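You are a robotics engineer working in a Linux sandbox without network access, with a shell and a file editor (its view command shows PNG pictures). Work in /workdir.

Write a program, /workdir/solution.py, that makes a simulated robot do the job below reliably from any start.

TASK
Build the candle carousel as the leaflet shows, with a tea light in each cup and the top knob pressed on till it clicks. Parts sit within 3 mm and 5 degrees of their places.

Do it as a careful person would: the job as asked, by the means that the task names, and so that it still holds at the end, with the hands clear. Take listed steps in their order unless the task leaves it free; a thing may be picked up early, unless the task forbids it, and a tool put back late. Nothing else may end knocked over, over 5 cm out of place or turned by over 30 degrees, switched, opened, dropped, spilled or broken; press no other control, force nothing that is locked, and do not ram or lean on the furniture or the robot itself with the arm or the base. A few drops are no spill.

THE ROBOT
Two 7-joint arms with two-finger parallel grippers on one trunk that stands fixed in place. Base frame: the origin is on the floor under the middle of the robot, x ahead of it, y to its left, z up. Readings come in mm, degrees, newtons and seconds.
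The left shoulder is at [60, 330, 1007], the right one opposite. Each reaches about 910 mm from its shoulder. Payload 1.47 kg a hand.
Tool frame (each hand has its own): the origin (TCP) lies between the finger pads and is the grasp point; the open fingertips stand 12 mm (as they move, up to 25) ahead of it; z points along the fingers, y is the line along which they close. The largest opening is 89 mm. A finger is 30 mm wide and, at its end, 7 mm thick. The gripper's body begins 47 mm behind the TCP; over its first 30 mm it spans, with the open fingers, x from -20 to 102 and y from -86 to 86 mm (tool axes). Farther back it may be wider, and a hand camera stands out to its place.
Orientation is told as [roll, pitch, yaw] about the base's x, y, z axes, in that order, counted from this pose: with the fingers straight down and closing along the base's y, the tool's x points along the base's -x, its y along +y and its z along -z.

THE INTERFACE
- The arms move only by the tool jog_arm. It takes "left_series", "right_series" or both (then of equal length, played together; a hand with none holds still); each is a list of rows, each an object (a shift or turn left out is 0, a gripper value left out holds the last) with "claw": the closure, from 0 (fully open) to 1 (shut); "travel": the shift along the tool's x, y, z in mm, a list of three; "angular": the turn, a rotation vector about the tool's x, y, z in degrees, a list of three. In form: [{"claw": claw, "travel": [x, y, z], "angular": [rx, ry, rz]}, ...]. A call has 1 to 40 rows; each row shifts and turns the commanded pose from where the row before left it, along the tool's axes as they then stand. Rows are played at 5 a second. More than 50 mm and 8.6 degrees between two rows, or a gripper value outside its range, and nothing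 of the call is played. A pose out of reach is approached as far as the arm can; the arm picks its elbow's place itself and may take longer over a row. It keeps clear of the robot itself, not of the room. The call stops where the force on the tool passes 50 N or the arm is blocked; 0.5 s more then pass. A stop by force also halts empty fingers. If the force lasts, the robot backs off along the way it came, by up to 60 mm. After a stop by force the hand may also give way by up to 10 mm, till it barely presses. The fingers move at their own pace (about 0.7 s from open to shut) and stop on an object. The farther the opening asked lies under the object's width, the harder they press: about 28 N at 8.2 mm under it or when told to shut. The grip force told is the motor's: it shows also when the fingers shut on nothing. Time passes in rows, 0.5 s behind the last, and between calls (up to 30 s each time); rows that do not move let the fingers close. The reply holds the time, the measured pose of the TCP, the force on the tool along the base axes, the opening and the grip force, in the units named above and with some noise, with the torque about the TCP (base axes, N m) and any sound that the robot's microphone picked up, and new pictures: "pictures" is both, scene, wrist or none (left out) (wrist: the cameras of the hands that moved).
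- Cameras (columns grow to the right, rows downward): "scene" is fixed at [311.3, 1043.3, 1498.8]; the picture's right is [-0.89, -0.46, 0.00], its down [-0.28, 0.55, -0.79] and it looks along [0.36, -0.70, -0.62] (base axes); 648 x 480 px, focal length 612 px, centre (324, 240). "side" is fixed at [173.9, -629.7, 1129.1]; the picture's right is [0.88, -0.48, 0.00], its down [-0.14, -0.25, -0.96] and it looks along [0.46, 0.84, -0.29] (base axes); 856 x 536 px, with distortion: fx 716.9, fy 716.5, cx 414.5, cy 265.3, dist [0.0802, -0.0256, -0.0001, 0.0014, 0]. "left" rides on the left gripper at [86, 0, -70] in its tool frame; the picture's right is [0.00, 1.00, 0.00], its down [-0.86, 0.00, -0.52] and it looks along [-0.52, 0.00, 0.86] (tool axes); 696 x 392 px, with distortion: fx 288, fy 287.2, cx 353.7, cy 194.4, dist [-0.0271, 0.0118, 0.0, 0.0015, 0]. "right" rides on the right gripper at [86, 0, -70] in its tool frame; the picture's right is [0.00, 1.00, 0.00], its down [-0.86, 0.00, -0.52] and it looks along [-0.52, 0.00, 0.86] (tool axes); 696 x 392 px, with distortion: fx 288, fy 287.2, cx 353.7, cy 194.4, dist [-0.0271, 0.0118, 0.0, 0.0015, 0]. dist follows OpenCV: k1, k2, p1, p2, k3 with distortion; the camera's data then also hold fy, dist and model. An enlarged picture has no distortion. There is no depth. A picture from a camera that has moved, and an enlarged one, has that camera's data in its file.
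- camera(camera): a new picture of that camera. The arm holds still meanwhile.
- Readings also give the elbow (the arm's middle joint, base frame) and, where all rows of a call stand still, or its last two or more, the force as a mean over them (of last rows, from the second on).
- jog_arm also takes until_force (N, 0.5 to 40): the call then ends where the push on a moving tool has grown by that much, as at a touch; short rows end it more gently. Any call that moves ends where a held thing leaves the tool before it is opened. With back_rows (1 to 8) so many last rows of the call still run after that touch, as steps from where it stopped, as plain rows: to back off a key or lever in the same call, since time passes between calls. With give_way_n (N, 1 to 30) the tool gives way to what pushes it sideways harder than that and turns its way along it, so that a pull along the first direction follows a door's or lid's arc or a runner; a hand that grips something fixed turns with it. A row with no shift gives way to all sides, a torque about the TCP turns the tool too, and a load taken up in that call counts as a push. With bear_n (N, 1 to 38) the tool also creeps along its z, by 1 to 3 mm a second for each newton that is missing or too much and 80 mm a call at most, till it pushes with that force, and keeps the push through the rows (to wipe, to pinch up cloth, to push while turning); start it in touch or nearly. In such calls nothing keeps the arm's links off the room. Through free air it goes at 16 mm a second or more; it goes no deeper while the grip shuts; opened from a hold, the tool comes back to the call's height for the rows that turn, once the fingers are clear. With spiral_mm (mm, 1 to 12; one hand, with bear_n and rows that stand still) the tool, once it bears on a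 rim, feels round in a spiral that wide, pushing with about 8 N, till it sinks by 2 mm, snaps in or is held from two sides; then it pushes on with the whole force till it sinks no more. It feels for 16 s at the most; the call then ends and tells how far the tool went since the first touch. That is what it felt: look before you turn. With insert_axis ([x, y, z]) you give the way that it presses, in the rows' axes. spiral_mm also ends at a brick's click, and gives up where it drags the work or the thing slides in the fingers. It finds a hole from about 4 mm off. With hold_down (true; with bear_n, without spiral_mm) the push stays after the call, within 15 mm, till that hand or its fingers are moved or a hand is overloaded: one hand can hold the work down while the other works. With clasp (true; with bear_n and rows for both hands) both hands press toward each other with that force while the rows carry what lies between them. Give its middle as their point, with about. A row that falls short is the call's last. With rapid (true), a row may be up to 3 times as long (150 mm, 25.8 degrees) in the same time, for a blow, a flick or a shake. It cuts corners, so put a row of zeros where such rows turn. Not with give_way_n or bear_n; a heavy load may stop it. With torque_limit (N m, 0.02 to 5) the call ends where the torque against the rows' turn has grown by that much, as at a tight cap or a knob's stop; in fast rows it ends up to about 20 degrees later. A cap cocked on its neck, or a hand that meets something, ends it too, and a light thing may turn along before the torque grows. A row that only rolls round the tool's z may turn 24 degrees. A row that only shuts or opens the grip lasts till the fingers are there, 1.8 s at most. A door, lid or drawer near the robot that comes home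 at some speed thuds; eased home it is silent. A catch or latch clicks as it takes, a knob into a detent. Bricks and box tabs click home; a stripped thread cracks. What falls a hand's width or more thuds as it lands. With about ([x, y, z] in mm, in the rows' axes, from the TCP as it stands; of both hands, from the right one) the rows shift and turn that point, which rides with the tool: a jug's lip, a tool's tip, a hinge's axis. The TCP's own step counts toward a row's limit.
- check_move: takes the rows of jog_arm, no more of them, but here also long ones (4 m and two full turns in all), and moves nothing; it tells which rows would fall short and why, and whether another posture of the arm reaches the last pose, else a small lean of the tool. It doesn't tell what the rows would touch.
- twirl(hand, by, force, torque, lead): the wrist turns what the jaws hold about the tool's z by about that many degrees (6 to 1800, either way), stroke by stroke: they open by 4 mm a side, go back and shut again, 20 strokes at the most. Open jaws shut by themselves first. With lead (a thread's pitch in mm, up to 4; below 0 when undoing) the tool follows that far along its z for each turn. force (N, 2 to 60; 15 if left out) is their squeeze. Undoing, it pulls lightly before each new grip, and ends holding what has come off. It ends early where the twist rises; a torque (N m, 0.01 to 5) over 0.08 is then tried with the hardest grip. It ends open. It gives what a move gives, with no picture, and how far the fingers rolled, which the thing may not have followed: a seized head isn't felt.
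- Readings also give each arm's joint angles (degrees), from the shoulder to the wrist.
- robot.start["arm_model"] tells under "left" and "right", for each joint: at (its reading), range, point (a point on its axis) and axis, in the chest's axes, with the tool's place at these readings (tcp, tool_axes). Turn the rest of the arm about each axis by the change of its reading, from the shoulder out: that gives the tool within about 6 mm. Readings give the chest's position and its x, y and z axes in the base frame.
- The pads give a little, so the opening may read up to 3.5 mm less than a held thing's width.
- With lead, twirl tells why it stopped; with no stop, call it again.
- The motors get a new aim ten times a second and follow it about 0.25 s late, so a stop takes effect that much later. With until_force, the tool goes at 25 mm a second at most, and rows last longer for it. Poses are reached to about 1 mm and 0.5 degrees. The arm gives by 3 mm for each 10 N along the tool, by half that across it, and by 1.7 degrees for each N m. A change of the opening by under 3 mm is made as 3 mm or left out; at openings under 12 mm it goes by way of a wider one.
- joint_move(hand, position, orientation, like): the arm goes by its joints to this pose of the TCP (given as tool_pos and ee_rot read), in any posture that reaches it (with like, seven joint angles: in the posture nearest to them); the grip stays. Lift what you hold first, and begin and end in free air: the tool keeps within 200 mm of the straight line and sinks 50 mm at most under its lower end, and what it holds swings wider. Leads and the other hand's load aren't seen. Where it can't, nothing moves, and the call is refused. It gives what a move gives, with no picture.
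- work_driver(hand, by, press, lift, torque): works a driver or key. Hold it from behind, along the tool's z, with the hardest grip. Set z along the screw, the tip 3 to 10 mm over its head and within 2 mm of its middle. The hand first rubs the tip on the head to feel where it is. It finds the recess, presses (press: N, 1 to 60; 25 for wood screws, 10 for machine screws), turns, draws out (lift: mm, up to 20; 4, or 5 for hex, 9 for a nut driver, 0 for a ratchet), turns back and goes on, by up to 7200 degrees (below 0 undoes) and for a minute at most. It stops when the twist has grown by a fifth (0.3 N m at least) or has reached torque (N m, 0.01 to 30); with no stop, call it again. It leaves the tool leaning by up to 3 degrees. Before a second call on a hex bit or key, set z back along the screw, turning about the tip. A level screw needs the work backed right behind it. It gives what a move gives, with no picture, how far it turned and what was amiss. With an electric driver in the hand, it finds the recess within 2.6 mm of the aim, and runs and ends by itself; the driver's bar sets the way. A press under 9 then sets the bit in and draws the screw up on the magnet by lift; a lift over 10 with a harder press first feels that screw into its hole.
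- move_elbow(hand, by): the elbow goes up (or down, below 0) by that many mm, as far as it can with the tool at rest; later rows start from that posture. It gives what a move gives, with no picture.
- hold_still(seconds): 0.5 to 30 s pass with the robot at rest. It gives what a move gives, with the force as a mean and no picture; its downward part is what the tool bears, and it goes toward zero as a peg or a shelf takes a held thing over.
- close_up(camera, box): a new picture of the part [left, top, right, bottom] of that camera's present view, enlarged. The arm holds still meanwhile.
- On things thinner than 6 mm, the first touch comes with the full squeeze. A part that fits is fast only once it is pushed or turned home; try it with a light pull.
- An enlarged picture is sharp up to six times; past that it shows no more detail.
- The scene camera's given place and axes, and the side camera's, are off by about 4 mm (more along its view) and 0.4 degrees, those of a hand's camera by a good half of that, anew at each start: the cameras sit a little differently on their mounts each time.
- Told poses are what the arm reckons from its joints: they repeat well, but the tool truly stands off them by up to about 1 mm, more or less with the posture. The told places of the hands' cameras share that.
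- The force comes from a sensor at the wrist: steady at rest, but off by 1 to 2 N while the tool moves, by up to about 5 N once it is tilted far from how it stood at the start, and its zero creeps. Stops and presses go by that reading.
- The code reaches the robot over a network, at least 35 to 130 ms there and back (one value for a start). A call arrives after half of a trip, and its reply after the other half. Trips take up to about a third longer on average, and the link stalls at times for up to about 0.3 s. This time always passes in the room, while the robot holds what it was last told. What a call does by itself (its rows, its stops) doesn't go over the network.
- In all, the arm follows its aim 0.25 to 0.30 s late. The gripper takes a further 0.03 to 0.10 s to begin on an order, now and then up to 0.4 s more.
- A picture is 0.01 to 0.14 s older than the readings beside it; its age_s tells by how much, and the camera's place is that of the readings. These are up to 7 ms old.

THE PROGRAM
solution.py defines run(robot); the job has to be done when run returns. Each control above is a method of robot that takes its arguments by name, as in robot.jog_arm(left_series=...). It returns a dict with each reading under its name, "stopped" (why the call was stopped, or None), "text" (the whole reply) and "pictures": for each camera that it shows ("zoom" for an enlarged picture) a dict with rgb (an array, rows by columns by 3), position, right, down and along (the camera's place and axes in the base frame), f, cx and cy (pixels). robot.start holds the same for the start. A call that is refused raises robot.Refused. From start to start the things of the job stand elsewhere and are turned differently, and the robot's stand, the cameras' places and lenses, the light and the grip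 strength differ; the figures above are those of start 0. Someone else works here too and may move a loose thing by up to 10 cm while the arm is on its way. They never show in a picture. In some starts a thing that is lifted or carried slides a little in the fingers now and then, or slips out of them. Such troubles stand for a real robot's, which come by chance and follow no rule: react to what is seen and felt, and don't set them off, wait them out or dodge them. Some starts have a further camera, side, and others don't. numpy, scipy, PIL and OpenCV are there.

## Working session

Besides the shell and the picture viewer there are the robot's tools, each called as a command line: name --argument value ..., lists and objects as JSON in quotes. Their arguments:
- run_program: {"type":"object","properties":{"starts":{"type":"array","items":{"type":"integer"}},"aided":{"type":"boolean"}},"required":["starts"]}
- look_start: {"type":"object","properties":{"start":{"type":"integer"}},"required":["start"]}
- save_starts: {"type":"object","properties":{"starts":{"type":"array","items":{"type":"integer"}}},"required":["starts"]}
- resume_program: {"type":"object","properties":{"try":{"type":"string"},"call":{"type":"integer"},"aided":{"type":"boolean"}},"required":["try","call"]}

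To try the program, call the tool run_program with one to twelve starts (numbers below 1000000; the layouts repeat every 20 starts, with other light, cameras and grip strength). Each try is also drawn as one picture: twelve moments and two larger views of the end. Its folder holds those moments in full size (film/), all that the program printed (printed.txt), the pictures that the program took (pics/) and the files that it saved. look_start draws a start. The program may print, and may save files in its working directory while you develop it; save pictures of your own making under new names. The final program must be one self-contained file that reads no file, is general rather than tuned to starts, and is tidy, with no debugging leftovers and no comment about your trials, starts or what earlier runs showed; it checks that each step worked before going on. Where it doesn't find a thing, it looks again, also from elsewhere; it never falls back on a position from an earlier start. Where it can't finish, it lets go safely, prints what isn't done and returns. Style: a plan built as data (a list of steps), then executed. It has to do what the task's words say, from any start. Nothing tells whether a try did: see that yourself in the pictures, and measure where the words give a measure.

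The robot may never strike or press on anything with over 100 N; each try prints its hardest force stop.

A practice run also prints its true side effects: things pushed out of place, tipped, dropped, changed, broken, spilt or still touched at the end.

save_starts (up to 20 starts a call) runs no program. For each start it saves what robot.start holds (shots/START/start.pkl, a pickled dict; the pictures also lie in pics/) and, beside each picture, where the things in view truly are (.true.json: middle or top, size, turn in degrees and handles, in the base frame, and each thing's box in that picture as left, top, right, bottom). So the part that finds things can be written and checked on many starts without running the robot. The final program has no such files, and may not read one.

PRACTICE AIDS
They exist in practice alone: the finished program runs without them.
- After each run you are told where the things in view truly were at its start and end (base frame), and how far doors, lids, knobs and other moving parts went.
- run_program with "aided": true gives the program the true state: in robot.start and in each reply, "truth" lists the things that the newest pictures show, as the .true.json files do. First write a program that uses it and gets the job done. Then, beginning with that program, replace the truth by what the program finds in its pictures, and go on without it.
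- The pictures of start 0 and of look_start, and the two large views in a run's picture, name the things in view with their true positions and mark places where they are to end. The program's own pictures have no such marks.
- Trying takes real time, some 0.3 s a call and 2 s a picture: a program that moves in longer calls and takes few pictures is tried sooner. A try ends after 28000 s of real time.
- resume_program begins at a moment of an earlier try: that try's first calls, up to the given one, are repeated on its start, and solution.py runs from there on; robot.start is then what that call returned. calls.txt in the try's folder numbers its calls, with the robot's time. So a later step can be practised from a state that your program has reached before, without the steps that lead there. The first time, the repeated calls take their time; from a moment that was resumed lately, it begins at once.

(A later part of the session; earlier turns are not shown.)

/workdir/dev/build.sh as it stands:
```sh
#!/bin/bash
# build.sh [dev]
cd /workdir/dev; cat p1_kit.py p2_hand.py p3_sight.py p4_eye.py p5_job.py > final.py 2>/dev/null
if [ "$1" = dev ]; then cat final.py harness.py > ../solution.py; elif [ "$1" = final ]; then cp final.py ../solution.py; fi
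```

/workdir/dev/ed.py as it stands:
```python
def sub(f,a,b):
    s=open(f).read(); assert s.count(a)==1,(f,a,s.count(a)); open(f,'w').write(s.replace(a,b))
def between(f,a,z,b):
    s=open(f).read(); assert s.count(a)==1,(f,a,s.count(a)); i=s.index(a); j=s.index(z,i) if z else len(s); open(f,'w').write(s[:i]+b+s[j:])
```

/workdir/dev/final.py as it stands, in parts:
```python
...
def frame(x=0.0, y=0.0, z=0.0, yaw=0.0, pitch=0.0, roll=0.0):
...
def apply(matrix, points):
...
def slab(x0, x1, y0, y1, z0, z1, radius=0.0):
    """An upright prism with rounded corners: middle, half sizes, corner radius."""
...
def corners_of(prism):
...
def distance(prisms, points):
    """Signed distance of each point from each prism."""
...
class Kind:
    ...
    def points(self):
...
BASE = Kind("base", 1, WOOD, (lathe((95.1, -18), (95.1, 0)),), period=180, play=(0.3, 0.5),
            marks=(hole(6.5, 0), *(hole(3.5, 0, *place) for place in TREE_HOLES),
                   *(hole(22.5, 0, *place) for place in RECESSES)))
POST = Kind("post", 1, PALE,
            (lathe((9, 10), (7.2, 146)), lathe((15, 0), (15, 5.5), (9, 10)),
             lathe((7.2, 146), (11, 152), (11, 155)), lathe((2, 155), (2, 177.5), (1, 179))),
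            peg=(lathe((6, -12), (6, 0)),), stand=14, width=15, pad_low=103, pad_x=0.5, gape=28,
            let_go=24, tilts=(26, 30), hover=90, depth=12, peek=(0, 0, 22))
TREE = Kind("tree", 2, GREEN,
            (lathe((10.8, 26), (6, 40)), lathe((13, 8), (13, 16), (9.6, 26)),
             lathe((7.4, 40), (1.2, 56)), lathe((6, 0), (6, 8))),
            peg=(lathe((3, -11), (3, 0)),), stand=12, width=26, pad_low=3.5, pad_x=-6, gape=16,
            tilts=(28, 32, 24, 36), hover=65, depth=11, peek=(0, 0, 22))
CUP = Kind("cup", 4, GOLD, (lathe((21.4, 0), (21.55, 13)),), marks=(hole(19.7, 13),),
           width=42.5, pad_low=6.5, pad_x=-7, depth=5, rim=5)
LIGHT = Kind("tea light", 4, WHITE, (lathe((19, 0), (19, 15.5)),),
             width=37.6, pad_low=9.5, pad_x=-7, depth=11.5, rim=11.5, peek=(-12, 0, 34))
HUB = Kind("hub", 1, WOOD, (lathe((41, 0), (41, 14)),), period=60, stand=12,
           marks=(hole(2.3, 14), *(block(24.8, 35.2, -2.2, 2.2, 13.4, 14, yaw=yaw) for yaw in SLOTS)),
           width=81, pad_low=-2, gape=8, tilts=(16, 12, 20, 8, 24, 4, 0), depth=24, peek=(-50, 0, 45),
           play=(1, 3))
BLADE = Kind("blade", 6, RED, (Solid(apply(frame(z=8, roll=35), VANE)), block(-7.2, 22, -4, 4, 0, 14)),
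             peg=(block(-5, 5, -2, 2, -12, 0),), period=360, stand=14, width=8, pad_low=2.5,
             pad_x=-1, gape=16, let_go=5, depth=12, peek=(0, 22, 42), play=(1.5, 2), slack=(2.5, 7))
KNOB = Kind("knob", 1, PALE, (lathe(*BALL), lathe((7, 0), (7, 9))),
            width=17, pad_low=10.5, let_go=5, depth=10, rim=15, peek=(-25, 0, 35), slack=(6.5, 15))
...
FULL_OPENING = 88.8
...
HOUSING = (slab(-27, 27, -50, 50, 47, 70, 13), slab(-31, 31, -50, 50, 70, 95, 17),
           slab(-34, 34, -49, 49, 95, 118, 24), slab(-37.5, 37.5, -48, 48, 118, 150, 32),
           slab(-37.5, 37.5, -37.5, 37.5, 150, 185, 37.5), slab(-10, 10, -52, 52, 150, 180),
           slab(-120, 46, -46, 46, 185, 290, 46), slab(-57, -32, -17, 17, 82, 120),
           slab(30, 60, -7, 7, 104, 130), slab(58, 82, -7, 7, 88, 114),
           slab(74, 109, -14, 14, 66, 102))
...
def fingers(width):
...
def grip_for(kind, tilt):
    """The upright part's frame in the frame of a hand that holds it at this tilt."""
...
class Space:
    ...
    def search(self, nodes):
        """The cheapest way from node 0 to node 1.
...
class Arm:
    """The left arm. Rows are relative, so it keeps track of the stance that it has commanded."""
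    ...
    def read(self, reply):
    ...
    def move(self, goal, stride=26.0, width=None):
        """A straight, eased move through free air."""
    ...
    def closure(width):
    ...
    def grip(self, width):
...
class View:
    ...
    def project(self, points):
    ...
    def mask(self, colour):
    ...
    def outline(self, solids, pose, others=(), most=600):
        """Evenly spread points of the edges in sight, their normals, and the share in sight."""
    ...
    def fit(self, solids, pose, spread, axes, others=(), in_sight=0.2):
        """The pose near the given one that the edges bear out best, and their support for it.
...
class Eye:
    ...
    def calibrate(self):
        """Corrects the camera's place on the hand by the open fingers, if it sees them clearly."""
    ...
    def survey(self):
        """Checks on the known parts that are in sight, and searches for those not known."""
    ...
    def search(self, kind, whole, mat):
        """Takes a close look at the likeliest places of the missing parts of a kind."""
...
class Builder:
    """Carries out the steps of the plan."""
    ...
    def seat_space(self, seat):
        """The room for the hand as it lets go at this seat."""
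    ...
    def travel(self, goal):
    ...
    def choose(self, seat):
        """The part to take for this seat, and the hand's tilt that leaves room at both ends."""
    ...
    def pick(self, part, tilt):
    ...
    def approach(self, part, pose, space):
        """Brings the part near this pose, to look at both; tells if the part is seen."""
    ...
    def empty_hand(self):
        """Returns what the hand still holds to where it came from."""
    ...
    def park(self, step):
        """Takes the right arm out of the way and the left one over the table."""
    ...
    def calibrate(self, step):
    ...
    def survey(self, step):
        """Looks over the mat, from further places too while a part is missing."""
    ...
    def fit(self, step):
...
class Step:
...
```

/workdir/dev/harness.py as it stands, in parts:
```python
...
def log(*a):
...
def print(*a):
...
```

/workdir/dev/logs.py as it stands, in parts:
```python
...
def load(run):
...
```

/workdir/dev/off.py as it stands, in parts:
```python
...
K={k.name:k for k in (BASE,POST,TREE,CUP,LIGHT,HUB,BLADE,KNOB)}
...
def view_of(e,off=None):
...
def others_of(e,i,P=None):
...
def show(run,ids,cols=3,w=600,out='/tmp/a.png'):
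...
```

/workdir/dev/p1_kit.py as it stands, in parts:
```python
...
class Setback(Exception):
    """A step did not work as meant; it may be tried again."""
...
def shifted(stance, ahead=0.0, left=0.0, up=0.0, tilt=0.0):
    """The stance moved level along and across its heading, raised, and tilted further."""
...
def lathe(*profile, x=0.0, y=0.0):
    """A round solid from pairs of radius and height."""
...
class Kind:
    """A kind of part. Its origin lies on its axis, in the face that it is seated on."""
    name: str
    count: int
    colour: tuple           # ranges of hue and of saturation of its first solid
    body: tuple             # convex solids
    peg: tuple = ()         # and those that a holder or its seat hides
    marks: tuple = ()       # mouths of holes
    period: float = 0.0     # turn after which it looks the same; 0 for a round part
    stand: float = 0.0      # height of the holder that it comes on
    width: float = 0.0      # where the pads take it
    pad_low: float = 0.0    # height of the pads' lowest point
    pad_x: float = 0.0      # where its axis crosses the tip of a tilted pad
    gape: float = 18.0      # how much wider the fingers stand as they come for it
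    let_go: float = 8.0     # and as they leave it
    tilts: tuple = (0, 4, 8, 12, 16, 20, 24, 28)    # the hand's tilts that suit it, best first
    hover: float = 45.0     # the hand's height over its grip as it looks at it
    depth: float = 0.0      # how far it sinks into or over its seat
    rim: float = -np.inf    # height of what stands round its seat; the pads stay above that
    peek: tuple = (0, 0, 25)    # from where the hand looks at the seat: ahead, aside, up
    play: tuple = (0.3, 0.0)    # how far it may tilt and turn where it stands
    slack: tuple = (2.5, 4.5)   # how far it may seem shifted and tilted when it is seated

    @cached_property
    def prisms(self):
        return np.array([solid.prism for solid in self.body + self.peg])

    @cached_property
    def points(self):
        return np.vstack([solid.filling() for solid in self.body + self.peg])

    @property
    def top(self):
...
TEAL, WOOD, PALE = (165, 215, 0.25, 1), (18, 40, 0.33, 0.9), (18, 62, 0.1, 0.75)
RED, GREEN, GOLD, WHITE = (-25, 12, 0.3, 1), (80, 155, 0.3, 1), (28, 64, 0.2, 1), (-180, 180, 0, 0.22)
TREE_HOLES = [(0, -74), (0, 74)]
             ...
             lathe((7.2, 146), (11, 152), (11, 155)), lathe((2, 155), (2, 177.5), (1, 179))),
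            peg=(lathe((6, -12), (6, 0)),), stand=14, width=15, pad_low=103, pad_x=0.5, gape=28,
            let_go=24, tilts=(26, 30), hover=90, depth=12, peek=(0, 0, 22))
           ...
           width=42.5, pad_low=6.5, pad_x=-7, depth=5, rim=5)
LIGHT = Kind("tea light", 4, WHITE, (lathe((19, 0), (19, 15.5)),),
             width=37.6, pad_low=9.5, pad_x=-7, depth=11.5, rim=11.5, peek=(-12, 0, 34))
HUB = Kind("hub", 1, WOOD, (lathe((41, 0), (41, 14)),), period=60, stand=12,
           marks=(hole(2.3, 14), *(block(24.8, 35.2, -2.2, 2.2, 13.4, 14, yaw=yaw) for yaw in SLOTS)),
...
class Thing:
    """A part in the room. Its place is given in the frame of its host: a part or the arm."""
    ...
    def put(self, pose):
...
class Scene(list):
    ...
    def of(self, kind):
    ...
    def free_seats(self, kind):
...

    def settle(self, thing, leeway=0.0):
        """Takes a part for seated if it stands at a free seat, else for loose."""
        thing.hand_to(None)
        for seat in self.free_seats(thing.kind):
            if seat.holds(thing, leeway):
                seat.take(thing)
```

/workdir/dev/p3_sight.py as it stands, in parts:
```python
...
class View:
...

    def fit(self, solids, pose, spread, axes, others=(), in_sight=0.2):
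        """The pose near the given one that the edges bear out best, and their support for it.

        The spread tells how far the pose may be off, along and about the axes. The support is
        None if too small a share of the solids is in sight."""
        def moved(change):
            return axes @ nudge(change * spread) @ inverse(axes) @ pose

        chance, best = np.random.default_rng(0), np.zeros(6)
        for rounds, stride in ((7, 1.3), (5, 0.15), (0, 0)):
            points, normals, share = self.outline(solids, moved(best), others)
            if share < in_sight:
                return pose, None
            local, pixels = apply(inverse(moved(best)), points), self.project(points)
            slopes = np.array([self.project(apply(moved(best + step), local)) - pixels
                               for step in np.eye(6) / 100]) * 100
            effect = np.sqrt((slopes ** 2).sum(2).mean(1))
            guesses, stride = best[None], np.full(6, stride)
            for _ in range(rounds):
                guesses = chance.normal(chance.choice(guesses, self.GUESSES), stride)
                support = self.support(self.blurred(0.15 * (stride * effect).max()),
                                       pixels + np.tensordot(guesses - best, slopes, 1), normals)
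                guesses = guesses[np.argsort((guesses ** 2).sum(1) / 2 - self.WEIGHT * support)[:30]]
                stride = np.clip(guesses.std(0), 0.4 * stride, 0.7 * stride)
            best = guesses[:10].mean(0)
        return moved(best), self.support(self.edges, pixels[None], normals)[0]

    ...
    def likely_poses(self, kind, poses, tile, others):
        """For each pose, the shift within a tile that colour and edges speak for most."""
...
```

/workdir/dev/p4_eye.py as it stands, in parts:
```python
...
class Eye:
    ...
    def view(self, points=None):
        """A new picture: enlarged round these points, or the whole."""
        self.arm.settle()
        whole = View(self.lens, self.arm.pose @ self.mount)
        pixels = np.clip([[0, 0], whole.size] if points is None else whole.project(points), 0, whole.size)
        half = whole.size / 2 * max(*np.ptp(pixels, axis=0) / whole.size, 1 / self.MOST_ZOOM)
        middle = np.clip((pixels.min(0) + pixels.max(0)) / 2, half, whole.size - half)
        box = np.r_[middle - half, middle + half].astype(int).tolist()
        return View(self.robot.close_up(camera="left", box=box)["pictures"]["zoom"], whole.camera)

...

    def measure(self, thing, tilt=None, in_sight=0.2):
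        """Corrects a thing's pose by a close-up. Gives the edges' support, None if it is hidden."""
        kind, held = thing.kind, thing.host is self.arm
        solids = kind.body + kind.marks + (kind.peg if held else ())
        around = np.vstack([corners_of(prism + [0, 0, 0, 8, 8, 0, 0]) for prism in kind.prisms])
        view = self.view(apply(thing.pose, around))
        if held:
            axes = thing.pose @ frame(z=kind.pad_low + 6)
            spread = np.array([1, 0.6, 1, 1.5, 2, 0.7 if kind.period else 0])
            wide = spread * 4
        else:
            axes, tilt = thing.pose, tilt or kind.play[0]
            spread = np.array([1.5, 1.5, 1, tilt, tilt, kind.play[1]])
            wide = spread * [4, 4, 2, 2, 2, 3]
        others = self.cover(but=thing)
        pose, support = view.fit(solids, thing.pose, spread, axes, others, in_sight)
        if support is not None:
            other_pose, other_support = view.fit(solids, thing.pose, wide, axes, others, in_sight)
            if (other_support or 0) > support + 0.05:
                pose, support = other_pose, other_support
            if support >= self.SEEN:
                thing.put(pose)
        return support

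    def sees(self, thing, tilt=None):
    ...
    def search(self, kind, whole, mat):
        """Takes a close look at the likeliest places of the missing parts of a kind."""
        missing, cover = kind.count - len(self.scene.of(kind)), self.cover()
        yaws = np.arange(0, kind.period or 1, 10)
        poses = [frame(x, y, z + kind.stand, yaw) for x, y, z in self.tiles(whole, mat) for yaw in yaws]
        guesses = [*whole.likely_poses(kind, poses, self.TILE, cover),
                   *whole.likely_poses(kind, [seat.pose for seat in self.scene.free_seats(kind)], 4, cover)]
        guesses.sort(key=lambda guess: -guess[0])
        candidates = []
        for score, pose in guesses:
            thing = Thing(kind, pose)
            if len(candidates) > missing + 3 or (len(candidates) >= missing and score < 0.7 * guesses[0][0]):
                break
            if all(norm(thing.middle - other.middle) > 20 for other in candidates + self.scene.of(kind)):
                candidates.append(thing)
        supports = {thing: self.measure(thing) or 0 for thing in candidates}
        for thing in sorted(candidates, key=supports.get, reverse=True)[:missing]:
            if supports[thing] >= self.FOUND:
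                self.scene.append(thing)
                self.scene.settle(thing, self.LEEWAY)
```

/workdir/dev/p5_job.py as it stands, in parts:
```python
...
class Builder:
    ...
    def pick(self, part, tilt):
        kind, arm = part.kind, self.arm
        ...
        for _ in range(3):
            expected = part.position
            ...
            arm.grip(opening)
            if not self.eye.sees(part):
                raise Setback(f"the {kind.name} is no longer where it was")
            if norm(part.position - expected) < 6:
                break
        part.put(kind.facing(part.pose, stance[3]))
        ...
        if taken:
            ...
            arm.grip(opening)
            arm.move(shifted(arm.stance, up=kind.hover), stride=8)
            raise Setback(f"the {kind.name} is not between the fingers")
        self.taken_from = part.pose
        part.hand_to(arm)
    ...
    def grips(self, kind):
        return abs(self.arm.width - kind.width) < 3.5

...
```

```bash
cd /workdir/dev; cat > t20.py <<'E'
from off import *
import glob,collections
S=collections.defaultdict(list)
for f in sorted(glob.glob('/workdir/runs/01[89]_*')):
    r=f.split('/')[-1]; L=pickle.load(open(f+'/log.pkl','rb'))
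    for i,e in enumerate(L):
        if not e.get('q') or e['q']<.36: continue
        k=K[e['tag'][1]]; v=view_of(e)
        P,N,share=v.outline(k.body[:1],e['after'],others_of(e,e['index']),most=100)
        if len(P)<3: continue
        U=v.project(P); U=(0.6*U+0.4*U.mean(0)).astype(int)
        c=v.mask(k.colour)[U[:,1],U[:,0]].mean()
        S[k.name,'held' if e['held'] else 'free'].append((round(c,2),r[-2:]+'/'+r[:3],i,e['tag'][0]))
for k,v in sorted(S.items()):
    v.sort(); print(k,len(v),'p5',v[len(v)//20][0],'med',v[len(v)//2][0],[(float(a),b,c,d) for a,b,c,d in v[:7]])
E
timeout 570 python t20.py
```

```text
('base', 'free') 390 p5 0.53 med 0.91 [(0.47, '27/019', 189, 'check'), (0.48, '27/019', 211, 'check'), (0.48, '32/018', 71, 'place'), (0.48, '36/018', 101, 'check'), (0.49, '29/018', 73, 'place'), (0.51, '27/019', 145, 'check'), (0.51, '27/019', 167, 'check')]
('blade', 'free') 766 p5 1.0 med 1.0 [(0.1, '30/018', 176, 'check'), (0.11, '26/018', 175, 'check'), (0.11, '33/018', 174, 'check'), (0.15, '31/018', 174, 'check'), (0.18, '28/018', 197, 'check'), (0.26, '22/018', 173, 'check'), (0.26, '22/018', 299, 'check')]
('blade', 'held') 241 p5 1.0 med 1.0 [(1.0, '22/018', 110, 'pick'), (1.0, '22/018', 111, 'approach'), (1.0, '22/018', 117, 'pick'), (1.0, '22/018', 118, 'approach'), (1.0, '22/018', 124, 'pick'), (1.0, '22/018', 125, 'approach'), (1.0, '22/018', 131, 'pick')]
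('cup', 'free') 627 p5 0.17 med 0.86 [(0.0, '22/018', 165, 'check'), (0.0, '22/018', 186, 'check'), (0.0, '22/018', 207, 'check'), (0.0, '22/018', 228, 'check'), (0.0, '22/018', 249, 'check'), (0.0, '22/018', 270, 'check'), (0.0, '22/018', 291, 'check')]
('cup', 'held') 185 p5 0.66 med 0.82 [(0.36, '37/019', 103, 'approach'), (0.42, '34/019', 80, 'approach'), (0.46, '41/019', 56, 'approach'), (0.54, '28/018', 78, 'pick'), (0.59, '38/019', 79, 'approach'), (0.59, '38/019', 120, 'approach'), (0.6, '38/019', 86, 'approach')]
('hub', 'free') 402 p5 0.72 med 0.9 [(0.63, '41/019', 156, 'place'), (0.63, '45/019', 156, 'place'), (0.64, '28/018', 179, 'place'), (0.64, '39/019', 183, 'place'), (0.65, '29/018', 158, 'place'), (0.65, '36/018', 182, 'place'), (0.65, '38/019', 260, 'place')]
('hub', 'held') 40 p5 0.89 med 0.93 [(0.89, '22/018', 103, 'pick'), (0.89, '40/019', 104, 'pick'), (0.89, '46/019', 105, 'pick'), (0.9, '26/018', 105, 'pick'), (0.9, '33/018', 104, 'pick'), (0.9, '38/019', 208, 'pick'), (0.9, '39/019', 129, 'pick')]
('knob', 'free') 132 p5 0.92 med 1.0 [(0.77, '40/019', 178, 'check'), (0.79, '40/019', 23, 'search'), (0.81, '43/019', 179, 'check'), (0.85, '33/018', 178, 'check'), (0.88, '33/018', 23, 'search'), (0.89, '40/019', 157, 'place'), (0.92, '22/018', 282, 'check')]
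('knob', 'held') 40 p5 0.86 med 1.0 [(0.83, '32/018', 153, 'pick'), (0.84, '31/018', 153, 'pick'), (0.86, '30/018', 155, 'pick'), (0.86, '44/019', 155, 'pick'), (0.87, '26/018', 154, 'pick'), (0.87, '33/018', 153, 'pick'), (0.87, '38/019', 257, 'pick')]
('post', 'free') 158 p5 0.89 med 1.0 [(0.84, '40/019', 106, 'place'), (0.86, '33/018', 106, 'place'), (0.88, '28/018', 129, 'place'), (0.88, '36/018', 132, 'place'), (0.88, '42/019', 106, 'place'), (0.89, '29/018', 108, 'place'), (0.89, '30/018', 108, 'place')]
('post', 'held') 48 p5 0.95 med 1.0 [(0.94, '34/018', 29, 'approach'), (0.95, '34/018', 28, 'pick'), (0.95, '37/019', 50, 'pick'), (0.95, '37/019', 51, 'approach'), (0.96, '26/018', 28, 'pick'), (0.96, '26/018', 29, 'approach'), (0.96, '38/019', 28, 'pick')]
('tea light', 'free') 467 p5 0.74 med 0.99 [(0.0, '27/019', 105, 'pick'), (0.0, '27/019', 106, 'pick'), (0.0, '27/019', 107, 'pick'), (0.36, '22/018', 190, 'check'), (0.39, '22/018', 274, 'check'), (0.41, '22/018', 211, 'check'), (0.41, '22/018', 232, 'check')]
('tea light', 'held') 166 p5 0.32 med 0.62 [(0.03, '42/019', 91, 'approach'), (0.18, '28/018', 114, 'approach'), (0.21, '37/019', 138, 'approach'), (0.24, '27/019', 139, 'approach'), (0.25, '34/019', 115, 'approach'), (0.27, '29/018', 93, 'approach'), (0.29, '36/018', 94, 'approach')]
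('tree', 'free') 271 p5 1.0 med 1.0 [(1.0, '22/018', 5, 'search'), (1.0, '22/018', 6, 'search'), (1.0, '22/018', 31, 'pick'), (1.0, '22/018', 32, 'pick'), (1.0, '22/018', 37, 'place'), (1.0, '22/018', 38, 'pick'), (1.0, '22/018', 39, 'pick')]
('tree', 'held') 98 p5 0.99 med 1.0 [(0.99, '27/018', 36, 'approach'), (0.99, '29/018', 36, 'pick'), (0.99, '36/018', 36, 'approach'), (0.99, '39/019', 35, 'pick'), (0.99, '44/019', 37, 'approach'), (1.0, '22/018', 33, 'pick'), (1.0, '22/018', 34, 'approach')]
```

```bash
cd /workdir/dev; cat > t21.py <<'E'
from off import *
import glob,collections
S=collections.defaultdict(list)
for f in sorted(glob.glob('/workdir/runs/01[89]_*')):
    r=f.split('/')[-1]; L=pickle.load(open(f+'/log.pkl','rb'))
    for i,e in enumerate(L):
        if not e.get('q') or e['q']<.36 or e['tag'][1] not in('tea light','cup'): continue
        k=K[e['tag'][1]]; v=view_of(e)
        if k is CUP and (e['held'] or any(t[2]==e['index'] and t[2] is not None for t in e['things'])): continue
        P=apply(e['after'],[(r_*np.cos(a),r_*np.sin(a),k.top) for r_ in (6,12) for a in np.arange(12)*np.pi/6])
        U=np.clip(v.project(P),0,v.size-1).astype(int)
        s=cv2.cvtColor(cv2.blur(v.rgb,(3,3)),cv2.COLOR_RGB2HSV)[U[:,1],U[:,0],1]
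        S[k.name,e['tag'][0],e['held']].append((round(float(np.median(s)),2),r[-2:]+'/'+r[:3],i))
for k,v in sorted(S.items()):
    v.sort(reverse=k[0]!='cup'); print(k,len(v),'med',v[len(v)//2][0],v[:6])
g=grip_for(POST,26)
for pl in (99,101,103):
  for tilt in (26,30):
    import dataclasses
    kk=dataclasses.replace(POST,pad_low=pl); g=grip_for(kk,tilt)
    P=apply(g,POST.points); top=P[POST.points[:,2]>147]
    print(pl,tilt,'housing',distance(np.array(HOUSING),P).min().round(1),'fingers-collar',distance(fingers(15),top).min(0).round(1)[:4])
E
timeout 570 python t21.py
```

```text
('cup', 'check', False) 63 med 0.74 [(0.06, '27/019', 91), (0.08, '38/019', 97), (0.08, '38/019', 131), (0.08, '38/019', 158), (0.44, '39/019', 61), (0.45, '38/019', 96)]
('cup', 'pick', False) 196 med 0.87 [(0.82, '33/018', 60), (0.82, '33/018', 67), (0.82, '40/019', 60), (0.83, '22/018', 59), (0.83, '37/019', 107), (0.83, '38/019', 171)]
('cup', 'place', False) 169 med 0.84 [(0.15, '22/018', 77), (0.23, '41/019', 78), (0.3, '26/018', 53), (0.37, '22/018', 51), (0.41, '27/018', 53), (0.42, '33/018', 52)]
('cup', 'search', False) 100 med 0.75 [(0.38, '37/019', 99), (0.66, '39/019', 77), (0.67, '33/018', 9), (0.68, '33/018', 8), (0.68, '38/019', 9), (0.69, '26/018', 10)]
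('tea light', 'approach', True) 83 med 0.2 [(0.3, '42/019', 98), (0.29, '42/019', 91), (0.28, '28/018', 121), (0.27, '28/018', 114), (0.26, '46/019', 99), (0.26, '42/019', 84)]
('tea light', 'check', False) 113 med 0.06 [(0.79, '28/018', 190), (0.78, '29/018', 169), (0.78, '26/018', 168), (0.45, '36/018', 195), (0.45, '29/018', 172), (0.42, '32/018', 170)]
('tea light', 'pick', False) 173 med 0.08 [(0.92, '27/019', 107), (0.88, '27/019', 105), (0.87, '27/019', 106), (0.23, '42/019', 89), (0.2, '42/019', 96), (0.19, '42/019', 82)]
('tea light', 'pick', True) 83 med 0.2 [(0.29, '42/019', 90), (0.29, '42/019', 83), (0.27, '42/019', 76), (0.27, '28/018', 106), (0.26, '42/019', 97), (0.26, '29/018', 85)]
('tea light', 'place', False) 83 med 0.07 [(0.13, '42/019', 101), (0.13, '42/019', 94), (0.13, '42/019', 87), (0.12, '42/019', 80), (0.1, '28/018', 117), (0.09, '46/019', 95)]
('tea light', 'search', False) 98 med 0.05 [(0.11, '42/019', 14), (0.1, '42/019', 12), (0.1, '42/019', 11), (0.1, '27/019', 104), (0.08, '42/019', 13), (0.08, '31/018', 12)]
99 26 housing 5.7 fingers-collar [ 1.3  9.6 -1.1 14.1]
99 30 housing 10.0 fingers-collar [ 1.1 10.6  0.6 16.5]
101 26 housing 7.3 fingers-collar [ 0.6  8.3 -1.1 15.5]
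101 30 housing 11.0 fingers-collar [ 1.1  9.5 -0.  17.6]
103 26 housing 9.1 fingers-collar [-0.4  7.4 -1.1 17. ]
103 30 housing 12.3 fingers-collar [-0.4  8.4 -1.  18.9]
```

```bash
cd /workdir/runs; grep -n -B12 -A4 "left the tool" 013_start8/printed.txt | cut -c1-200 | head -40; tail -3 013_start8/calls.txt; grep -n -B9 "left the tool" 014_start8/out.txt | cut -c1-140 | head -14; grep -c . 010_start0/printed.txt; grep -n -B3 "left the tool\|thud" 010_start0/printed.txt | cut -c1-200 | head
```

```text
22-    host base no truth
23-    entry error [0.5 0.3 0.2] [ 34.  43. -21. 100.  -6.  16.  41.] [0.4 0.  0.2]
24-    lowered False gap -0.2 [0.3 0.2] [-0.1  0.2  1.8] {}
25-    seated tree truth-mine [-0.3 -0.1  0.7] yaw -52.0 14.9 tilt 1
26-    placed tree truth-mine [ 0.   0.  -0.5] yaw -52.0 0.0 tilt 0
27-tree from [795. -47. 738.] to [725. 324. 744.] tilt 28 ease 10.2 t 63.2
28-    route [13.2 14. ] 0.2
29-    hover tree truth-mine [ 0.   0.  -0.5] yaw -90.0 0.0 tilt 0
30-    gripped 25.9 [ 0.6 -0.6  0.3] [26. 75.  4. 41. -5. 36.  2.]
31-    gripped tree truth-mine [0.  0.  0.5] yaw -90.0 -27.1 tilt 0
32-    place [721.3 326.9 774.9 -32.4  28.1] 13.6
33-    route [14.  11.2] 0.8
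34:SETBACK stopped in row 14 (left hand): the held thing left the tool; the commanded pose is now the measured one 82.3 [661.1 247.5 927.7 -32.7  27.9] {'heard': 'thud'}
35-
36-
37-
38-.....................................................................................................................................................................................................
59 77.9 s jog_arm
60 82.3 s jog_arm
61 82.4 s camera
123-    seated tea light truth-mine [-0.2 -0.1 -0.3] yaw -52.0 8.9 tilt 0
124-    placed tea light truth-mine [0. 0. 0.] yaw -50.0 0.0 tilt 0
125-tea light from [615. -50. 726.] to [680. 205. 740.] tilt 0 ease 8.5 t 326.9
126-    route [ 7.8 13.2 14. ] 5.7
127-    hover tea light truth-mine [0. 0. 0.] yaw -90.0 0.0 tilt 0
128-    gripped 36.7 [ 0.1 -0.4 -0.1] [29. 55.  9. 69. -9. 56.  4.]
129-    gripped tea light truth-mine [0. 0. 0.] yaw -90.0 -34.4 tilt 0
130-    place [680.5 205.3 774.2  16.5   0.1] 8.0
131-    route [14.  10.9] 0.4
132:SETBACK stopped in row 6 (left hand): the held thing left the tool; the commanded pose is now the measured one 352.6 [644.1  51.7 803.9 
63
20-34.3 go [600.   250.   818.96] err [0.1  0.1  0.14] F [0.1 0.  0.2] w 39.9  
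21-35.2 go [600.   250.   813.96] err [ 0.1   0.1  -0.16] F [-0.1  0.  -0.1] w 39.9  
22-36.6 go [600.   250.   763.96] err [ 0.3  -0.3   0.04] F [-0.1 -0.5 -0.3] w 39.9  
23:38.7 go [600.   250.   763.96] err [ 3.5  -3.1   8.04] F [ 0.1 -0.5  0.9] w 8.8 stopped in row 1 (left hand): the held thing left the tool;  
```

```bash
cd /workdir/runs; python - <<'E'
import re,glob,numpy as np
# slides in the fingers: change between the look after the pick and the look at the seat
for f in sorted(glob.glob('01[789]_*/out.txt')):
    out=[]
    for l in open(f):
        m=re.search(r'see#\d+ (approach|pick) (.*?) held q=(\S+) .* d \[(.*?)\]',l)
        if m:
            d=np.array(m.group(4).split(),float)
            if np.linalg.norm(d[:3])>1.8 or np.linalg.norm(d[3:])>3: out.append(f"{m.group(1)[0]}:{m.group(2)} {d.round(0).astype(int).tolist()}")
    if out: print(f[:-8],*out)
E
```

```text
017_start20 p:post [0, 0, 2, 0, 1, 0]
017_start21 p:post [0, 0, 2, 0, 1, 0]
017_start22 a:blade [0, 0, -1, 0, 3, 0]
017_start24 p:tree [0, 0, 0, 3, 0, 0]
017_start25 p:post [0, 0, 2, 0, 1, 0]
018_start22 a:knob [0, 2, 2, 8, 0, 0]
018_start26 a:blade [-1, 0, -1, 1, 4, 0]
018_start29 p:post [0, 0, 3, 0, 0, 0]
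018_start30 p:post [-1, 0, 2, 0, 1, 0]
018_start33 a:tea light [0, 0, -2, 0, 1, 0]
018_start36 p:post [0, 0, 3, 1, 1, 0] a:tree [-1, 0, 0, 0, 5, 0]
019_start39 p:post [0, 0, 3, 0, 1, 0]
019_start40 p:post [0, 0, 3, 0, 1, 0]
019_start43 p:post [0, 0, 2, 0, 0, 0]
019_start44 p:post [0, 0, 2, 0, 1, 0]
019_start45 p:post [0, 0, 2, 0, 1, 0]
019_start46 p:post [0, 0, 2, 0, 1, 0]
```

```bash
cd /workdir/dev; cat > t22.py <<'E'
from off import *
L=raw('019_start38')
for i in (87,121,148):
    e=L[i]; v=view_of(e); o=others_of(e,e['index']); S=BASE.body+BASE.marks
    print(v.outline(S,e['before'],o)[2])
    for d in ((0,0,0),(2,2,0),(-2,1,1)):
        p,q=v.fit(S,frame(*d)@e['before'],np.array([1.5,1.5,1,.3,.3,.5]),e['before'],o,0.08); print('  ',q,apply(p,[-45,-45 if i==87 else 45,0]),e['before'][:3,3])
    e['after']=p
show('019_start38',[86,87,121,148],cols=2,w=700)
E
python t22.py
```

```text
0.18
   0.7816894434052797 [680.44 204.13 743.48] [725.55 249.12 744.03]
   0.7812544044308031 [680.38 204.09 743.45] [725.55 249.12 744.03]
   0.7815225619991365 [680.4  204.13 743.55] [725.55 249.12 744.03]
0.15333333333333332
   0.7915254195565921 [680.5  294.32 744.24] [725.27 249.54 744.18]
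   0.7978304029692264 [680.53 294.39 744.19] [725.27 249.54 744.18]
   0.7936691977000069 [680.37 294.43 744.12] [725.27 249.54 744.18]
0.18333333333333332
   0.8180169599352523 [680.4  294.45 744.37] [724.85 249.65 744.37]
   0.8138817601809121 [680.39 294.5  744.27] [724.85 249.65 744.37]
   0.7954452348425328 [680.43 294.74 744.27] [724.85 249.65 744.37]
```

View /tmp/a.png

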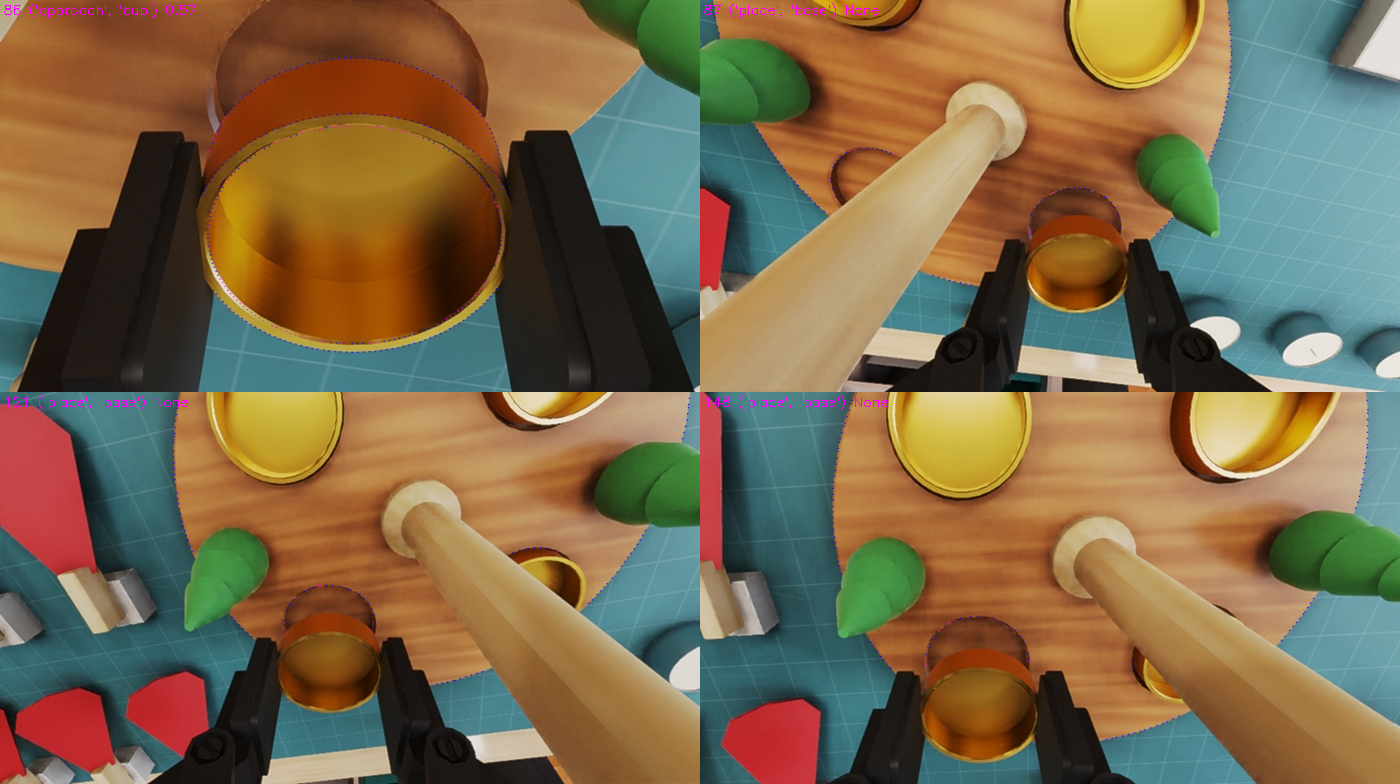

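```bash
cd /workdir/dev && python - <<'E'
from ed import *
sub('p3_sight.py','others=(), in_sight=0.2):','others=(), in_sight=0.08):')
sub('p4_eye.py','tilt=None, in_sight=0.2):','tilt=None, in_sight=0.08):')
sub('p1_kit.py','pad_low=103','pad_low=99')
sub('p1_kit.py','(-180, 180, 0, 0.22)','(-180, 180, 0, 0.4)')
sub('p1_kit.py','''    marks: tuple = ()       # mouths of holes
''','''    marks: tuple = ()       # mouths of holes
    face: tuple = ()        # spots that must show its colour, where another part has its outline
''')
sub('p1_kit.py','''LIGHT = Kind("tea light", 4, WHITE, (lathe((19, 0), (19, 15.5)),),
''','''LIGHT = Kind("tea light", 4, WHITE, (lathe((19, 0), (19, 15.5)),),
             face=tuple(itertools.product((-8, 0, 8), (-8, 8), [15.5])),
''')
sub('p3_sight.py','''    @cached_property
    def edges(self):''','''    def shows(self, colour, points):
        """The share of each row of points that has this colour."""
        pixels = self.project(points).astype(np.float32)
        return cv2.remap(self.mask(colour), pixels, None, cv2.INTER_NEAREST).mean(1)

    @cached_property
    def edges(self):''')
sub('p4_eye.py','''            if support >= self.SEEN:
                thing.put(pose)
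''','''            if kind.face and view.shows(kind.colour, apply(pose, [kind.face]))[0] < 0.3:
                return 0.0
            if support >= self.SEEN:
                thing.put(pose)
''')
between('p4_eye.py','        guesses = [*whole.likely_poses(kind, poses',None,'''        seats = [seat.pose for seat in self.scene.free_seats(kind)]
        guesses = sorted([*whole.likely_poses(kind, poses, self.TILE, cover),
                          *whole.likely_poses(kind, seats, 4, cover)], key=lambda guess: -guess[0])
        candidates = []
        for score, pose in guesses:
            thing = Thing(kind, pose)
            if len(candidates) > missing + 3 or (len(candidates) > missing and score < 0.6 * guesses[0][0]):
                break
            if all(norm(thing.middle - other.middle) > 20 for other in candidates + self.scene.of(kind)):
                candidates.append(thing)
        supports = {thing: self.measure(thing, in_sight=0.25) or 0 for thing in candidates}
        found = [thing for thing in candidates if supports[thing] >= self.FOUND]
        found.sort(key=lambda thing: (self.scene.is_at_seat(thing), -supports[thing]))
        for thing in found[:missing]:
            self.scene.append(thing)
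            self.scene.settle(thing, self.LEEWAY)


''')
sub('p1_kit.py','''    def settle(self''','''    def is_at_seat(self, thing):
        return any(norm(seat.pose[:3, 3] - thing.position) < 20 for seat in self.free_seats(thing.kind))

    def settle(self''')
sub('p5_job.py','''            if not self.eye.sees(part):
                raise Setback(f"the {kind.name} is no longer where it was")
''','''            if not self.eye.sees(part):
                self.scene.remove(part)
                raise Setback(f"the {kind.name} is no longer where it was")
''')
sub('p5_job.py','''            arm.move(shifted(arm.stance, up=kind.hover), stride=8)
''','''            arm.move(shifted(arm.stance, up=kind.hover), stride=8)
            self.scene.remove(part)
''')
sub('p5_job.py','''        return abs(self.arm.width - kind.width) < 3.5''','''        self.arm.settle()
        return abs(self.arm.width - kind.width) < 3.5''')
E
sed -n '/def likely_poses/,$p' p3_sight.py; ./build.sh; python -c "import final"
```

```text
    def likely_poses(self, kind, poses, tile, others):
        """For each pose, the shift within a tile that colour and edges speak for most."""
        edges, mask = self.blurred(1.5), self.mask(kind.colour).astype(np.float32)
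        main = kind.body[0].points
        spots = (main[::len(main) // 16] + main.mean(0)) / 2
        shifts = np.array(list(itertools.product(*[np.arange(-tile / 2, tile / 2, 2)] * 2, [0])))
        for pose in poses:
            pixels = self.project(apply(pose, spots) + shifts[:, None]).astype(np.float32)
            colour = cv2.remap(mask, pixels, None, cv2.INTER_NEAREST).mean(1)
            fitting = colour > 0.5
            if fitting.any():
                points, normals, share = self.outline(kind.body + kind.marks, pose, others, most=200)
                if share > 0.3:
                    pixels = self.project(points + shifts[fitting, None])
                    score = self.support(edges, pixels, normals) * colour[fitting]
                    yield score.max(), frame(*shifts[fitting][score.argmax()]) @ pose
```

```bash
cd /workdir/dev && cat > inject.py <<'E'

# ---- injected drops (experiment)
import zlib
DROP = {'rows': None}
_jog = Arm.jog
def jog(arm, rows, **k):
    n = DROP['rows']
    if n is not None and 'travel' in rows[0]:
        if n < len(rows):
            DROP['rows'] = None
            rows = rows[:n + 1]; rows[n] = dict(rows[n], claw=arm.closure(min(arm.width + 30, 88)))
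            _jog(arm, rows + [{}], **k); log('DROPPED at', arm.pose[:3, 3]); arm.aim = arm.pose
            _jog(arm, [{'claw': arm.closure(88 if arm.width < 60 else 20)}]) if DROP.get('refit') else None
            return 'the held thing left the tool (injected)'
        DROP['rows'] = n - len(rows)
    return _jog(arm, rows, **k)
Arm.jog = jog
E
cat > exp_drop.py <<'E'
def _run(robot):
    b = Builder(robot); rng = np.random.default_rng(zlib.crc32(robot.start['pictures']['left']['rgb'].tobytes()))
    b.park(None); b.calibrate(None); b.survey(None)
    def drop(kind):
        seats = b.scene.free_seats(kind); seat = seats[rng.integers(len(seats))]
        part, tilt = b.choose(seat); b.pick(part, tilt)
        DROP['rows'] = int(rng.integers(0, 16))
        try:
            b.approach(part, seat.pose, b.seat_space(seat))
            DROP['rows'] = 0; b.arm.move(shifted(b.arm.stance, up=1))
        except Setback as s: pass
        DROP['rows'] = None
        b.scene.remove(part); b.travel(b.lookouts[0]); b.arm.grip(FULL_OPENING); b.eye.view()
    plan = [(POST, 0), (TREE, 1), (TREE, 1), (CUP, 0), (CUP, 0), (CUP, 1), (CUP, 1), *[(LIGHT, 1)] * 4, (HUB, 0), *[(BLADE, 1)] * 6, (KNOB, 1)]
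    for kind, d in plan:
        try:
            drop(kind) if d else b.fit(Step('fit', kind))
        except Exception as s:
            log('EXC', kind.name, repr(s)); DROP['rows'] = None
            try: b.empty_hand(); b.travel(b.lookouts[0])
            except Exception as s: log('EXC2', repr(s))
    b.travel(b.lookouts[0]); b.arm.grip(FULL_OPENING); b.eye.view(corners_of(slab(560, 830, -150, 650, 726, 726)))
E
cat final.py harness.py inject.py exp_drop.py > ../solution.py; python -c "
import ast;ast.parse(open('/workdir/solution.py').read())"
```

```text
(no output)
```

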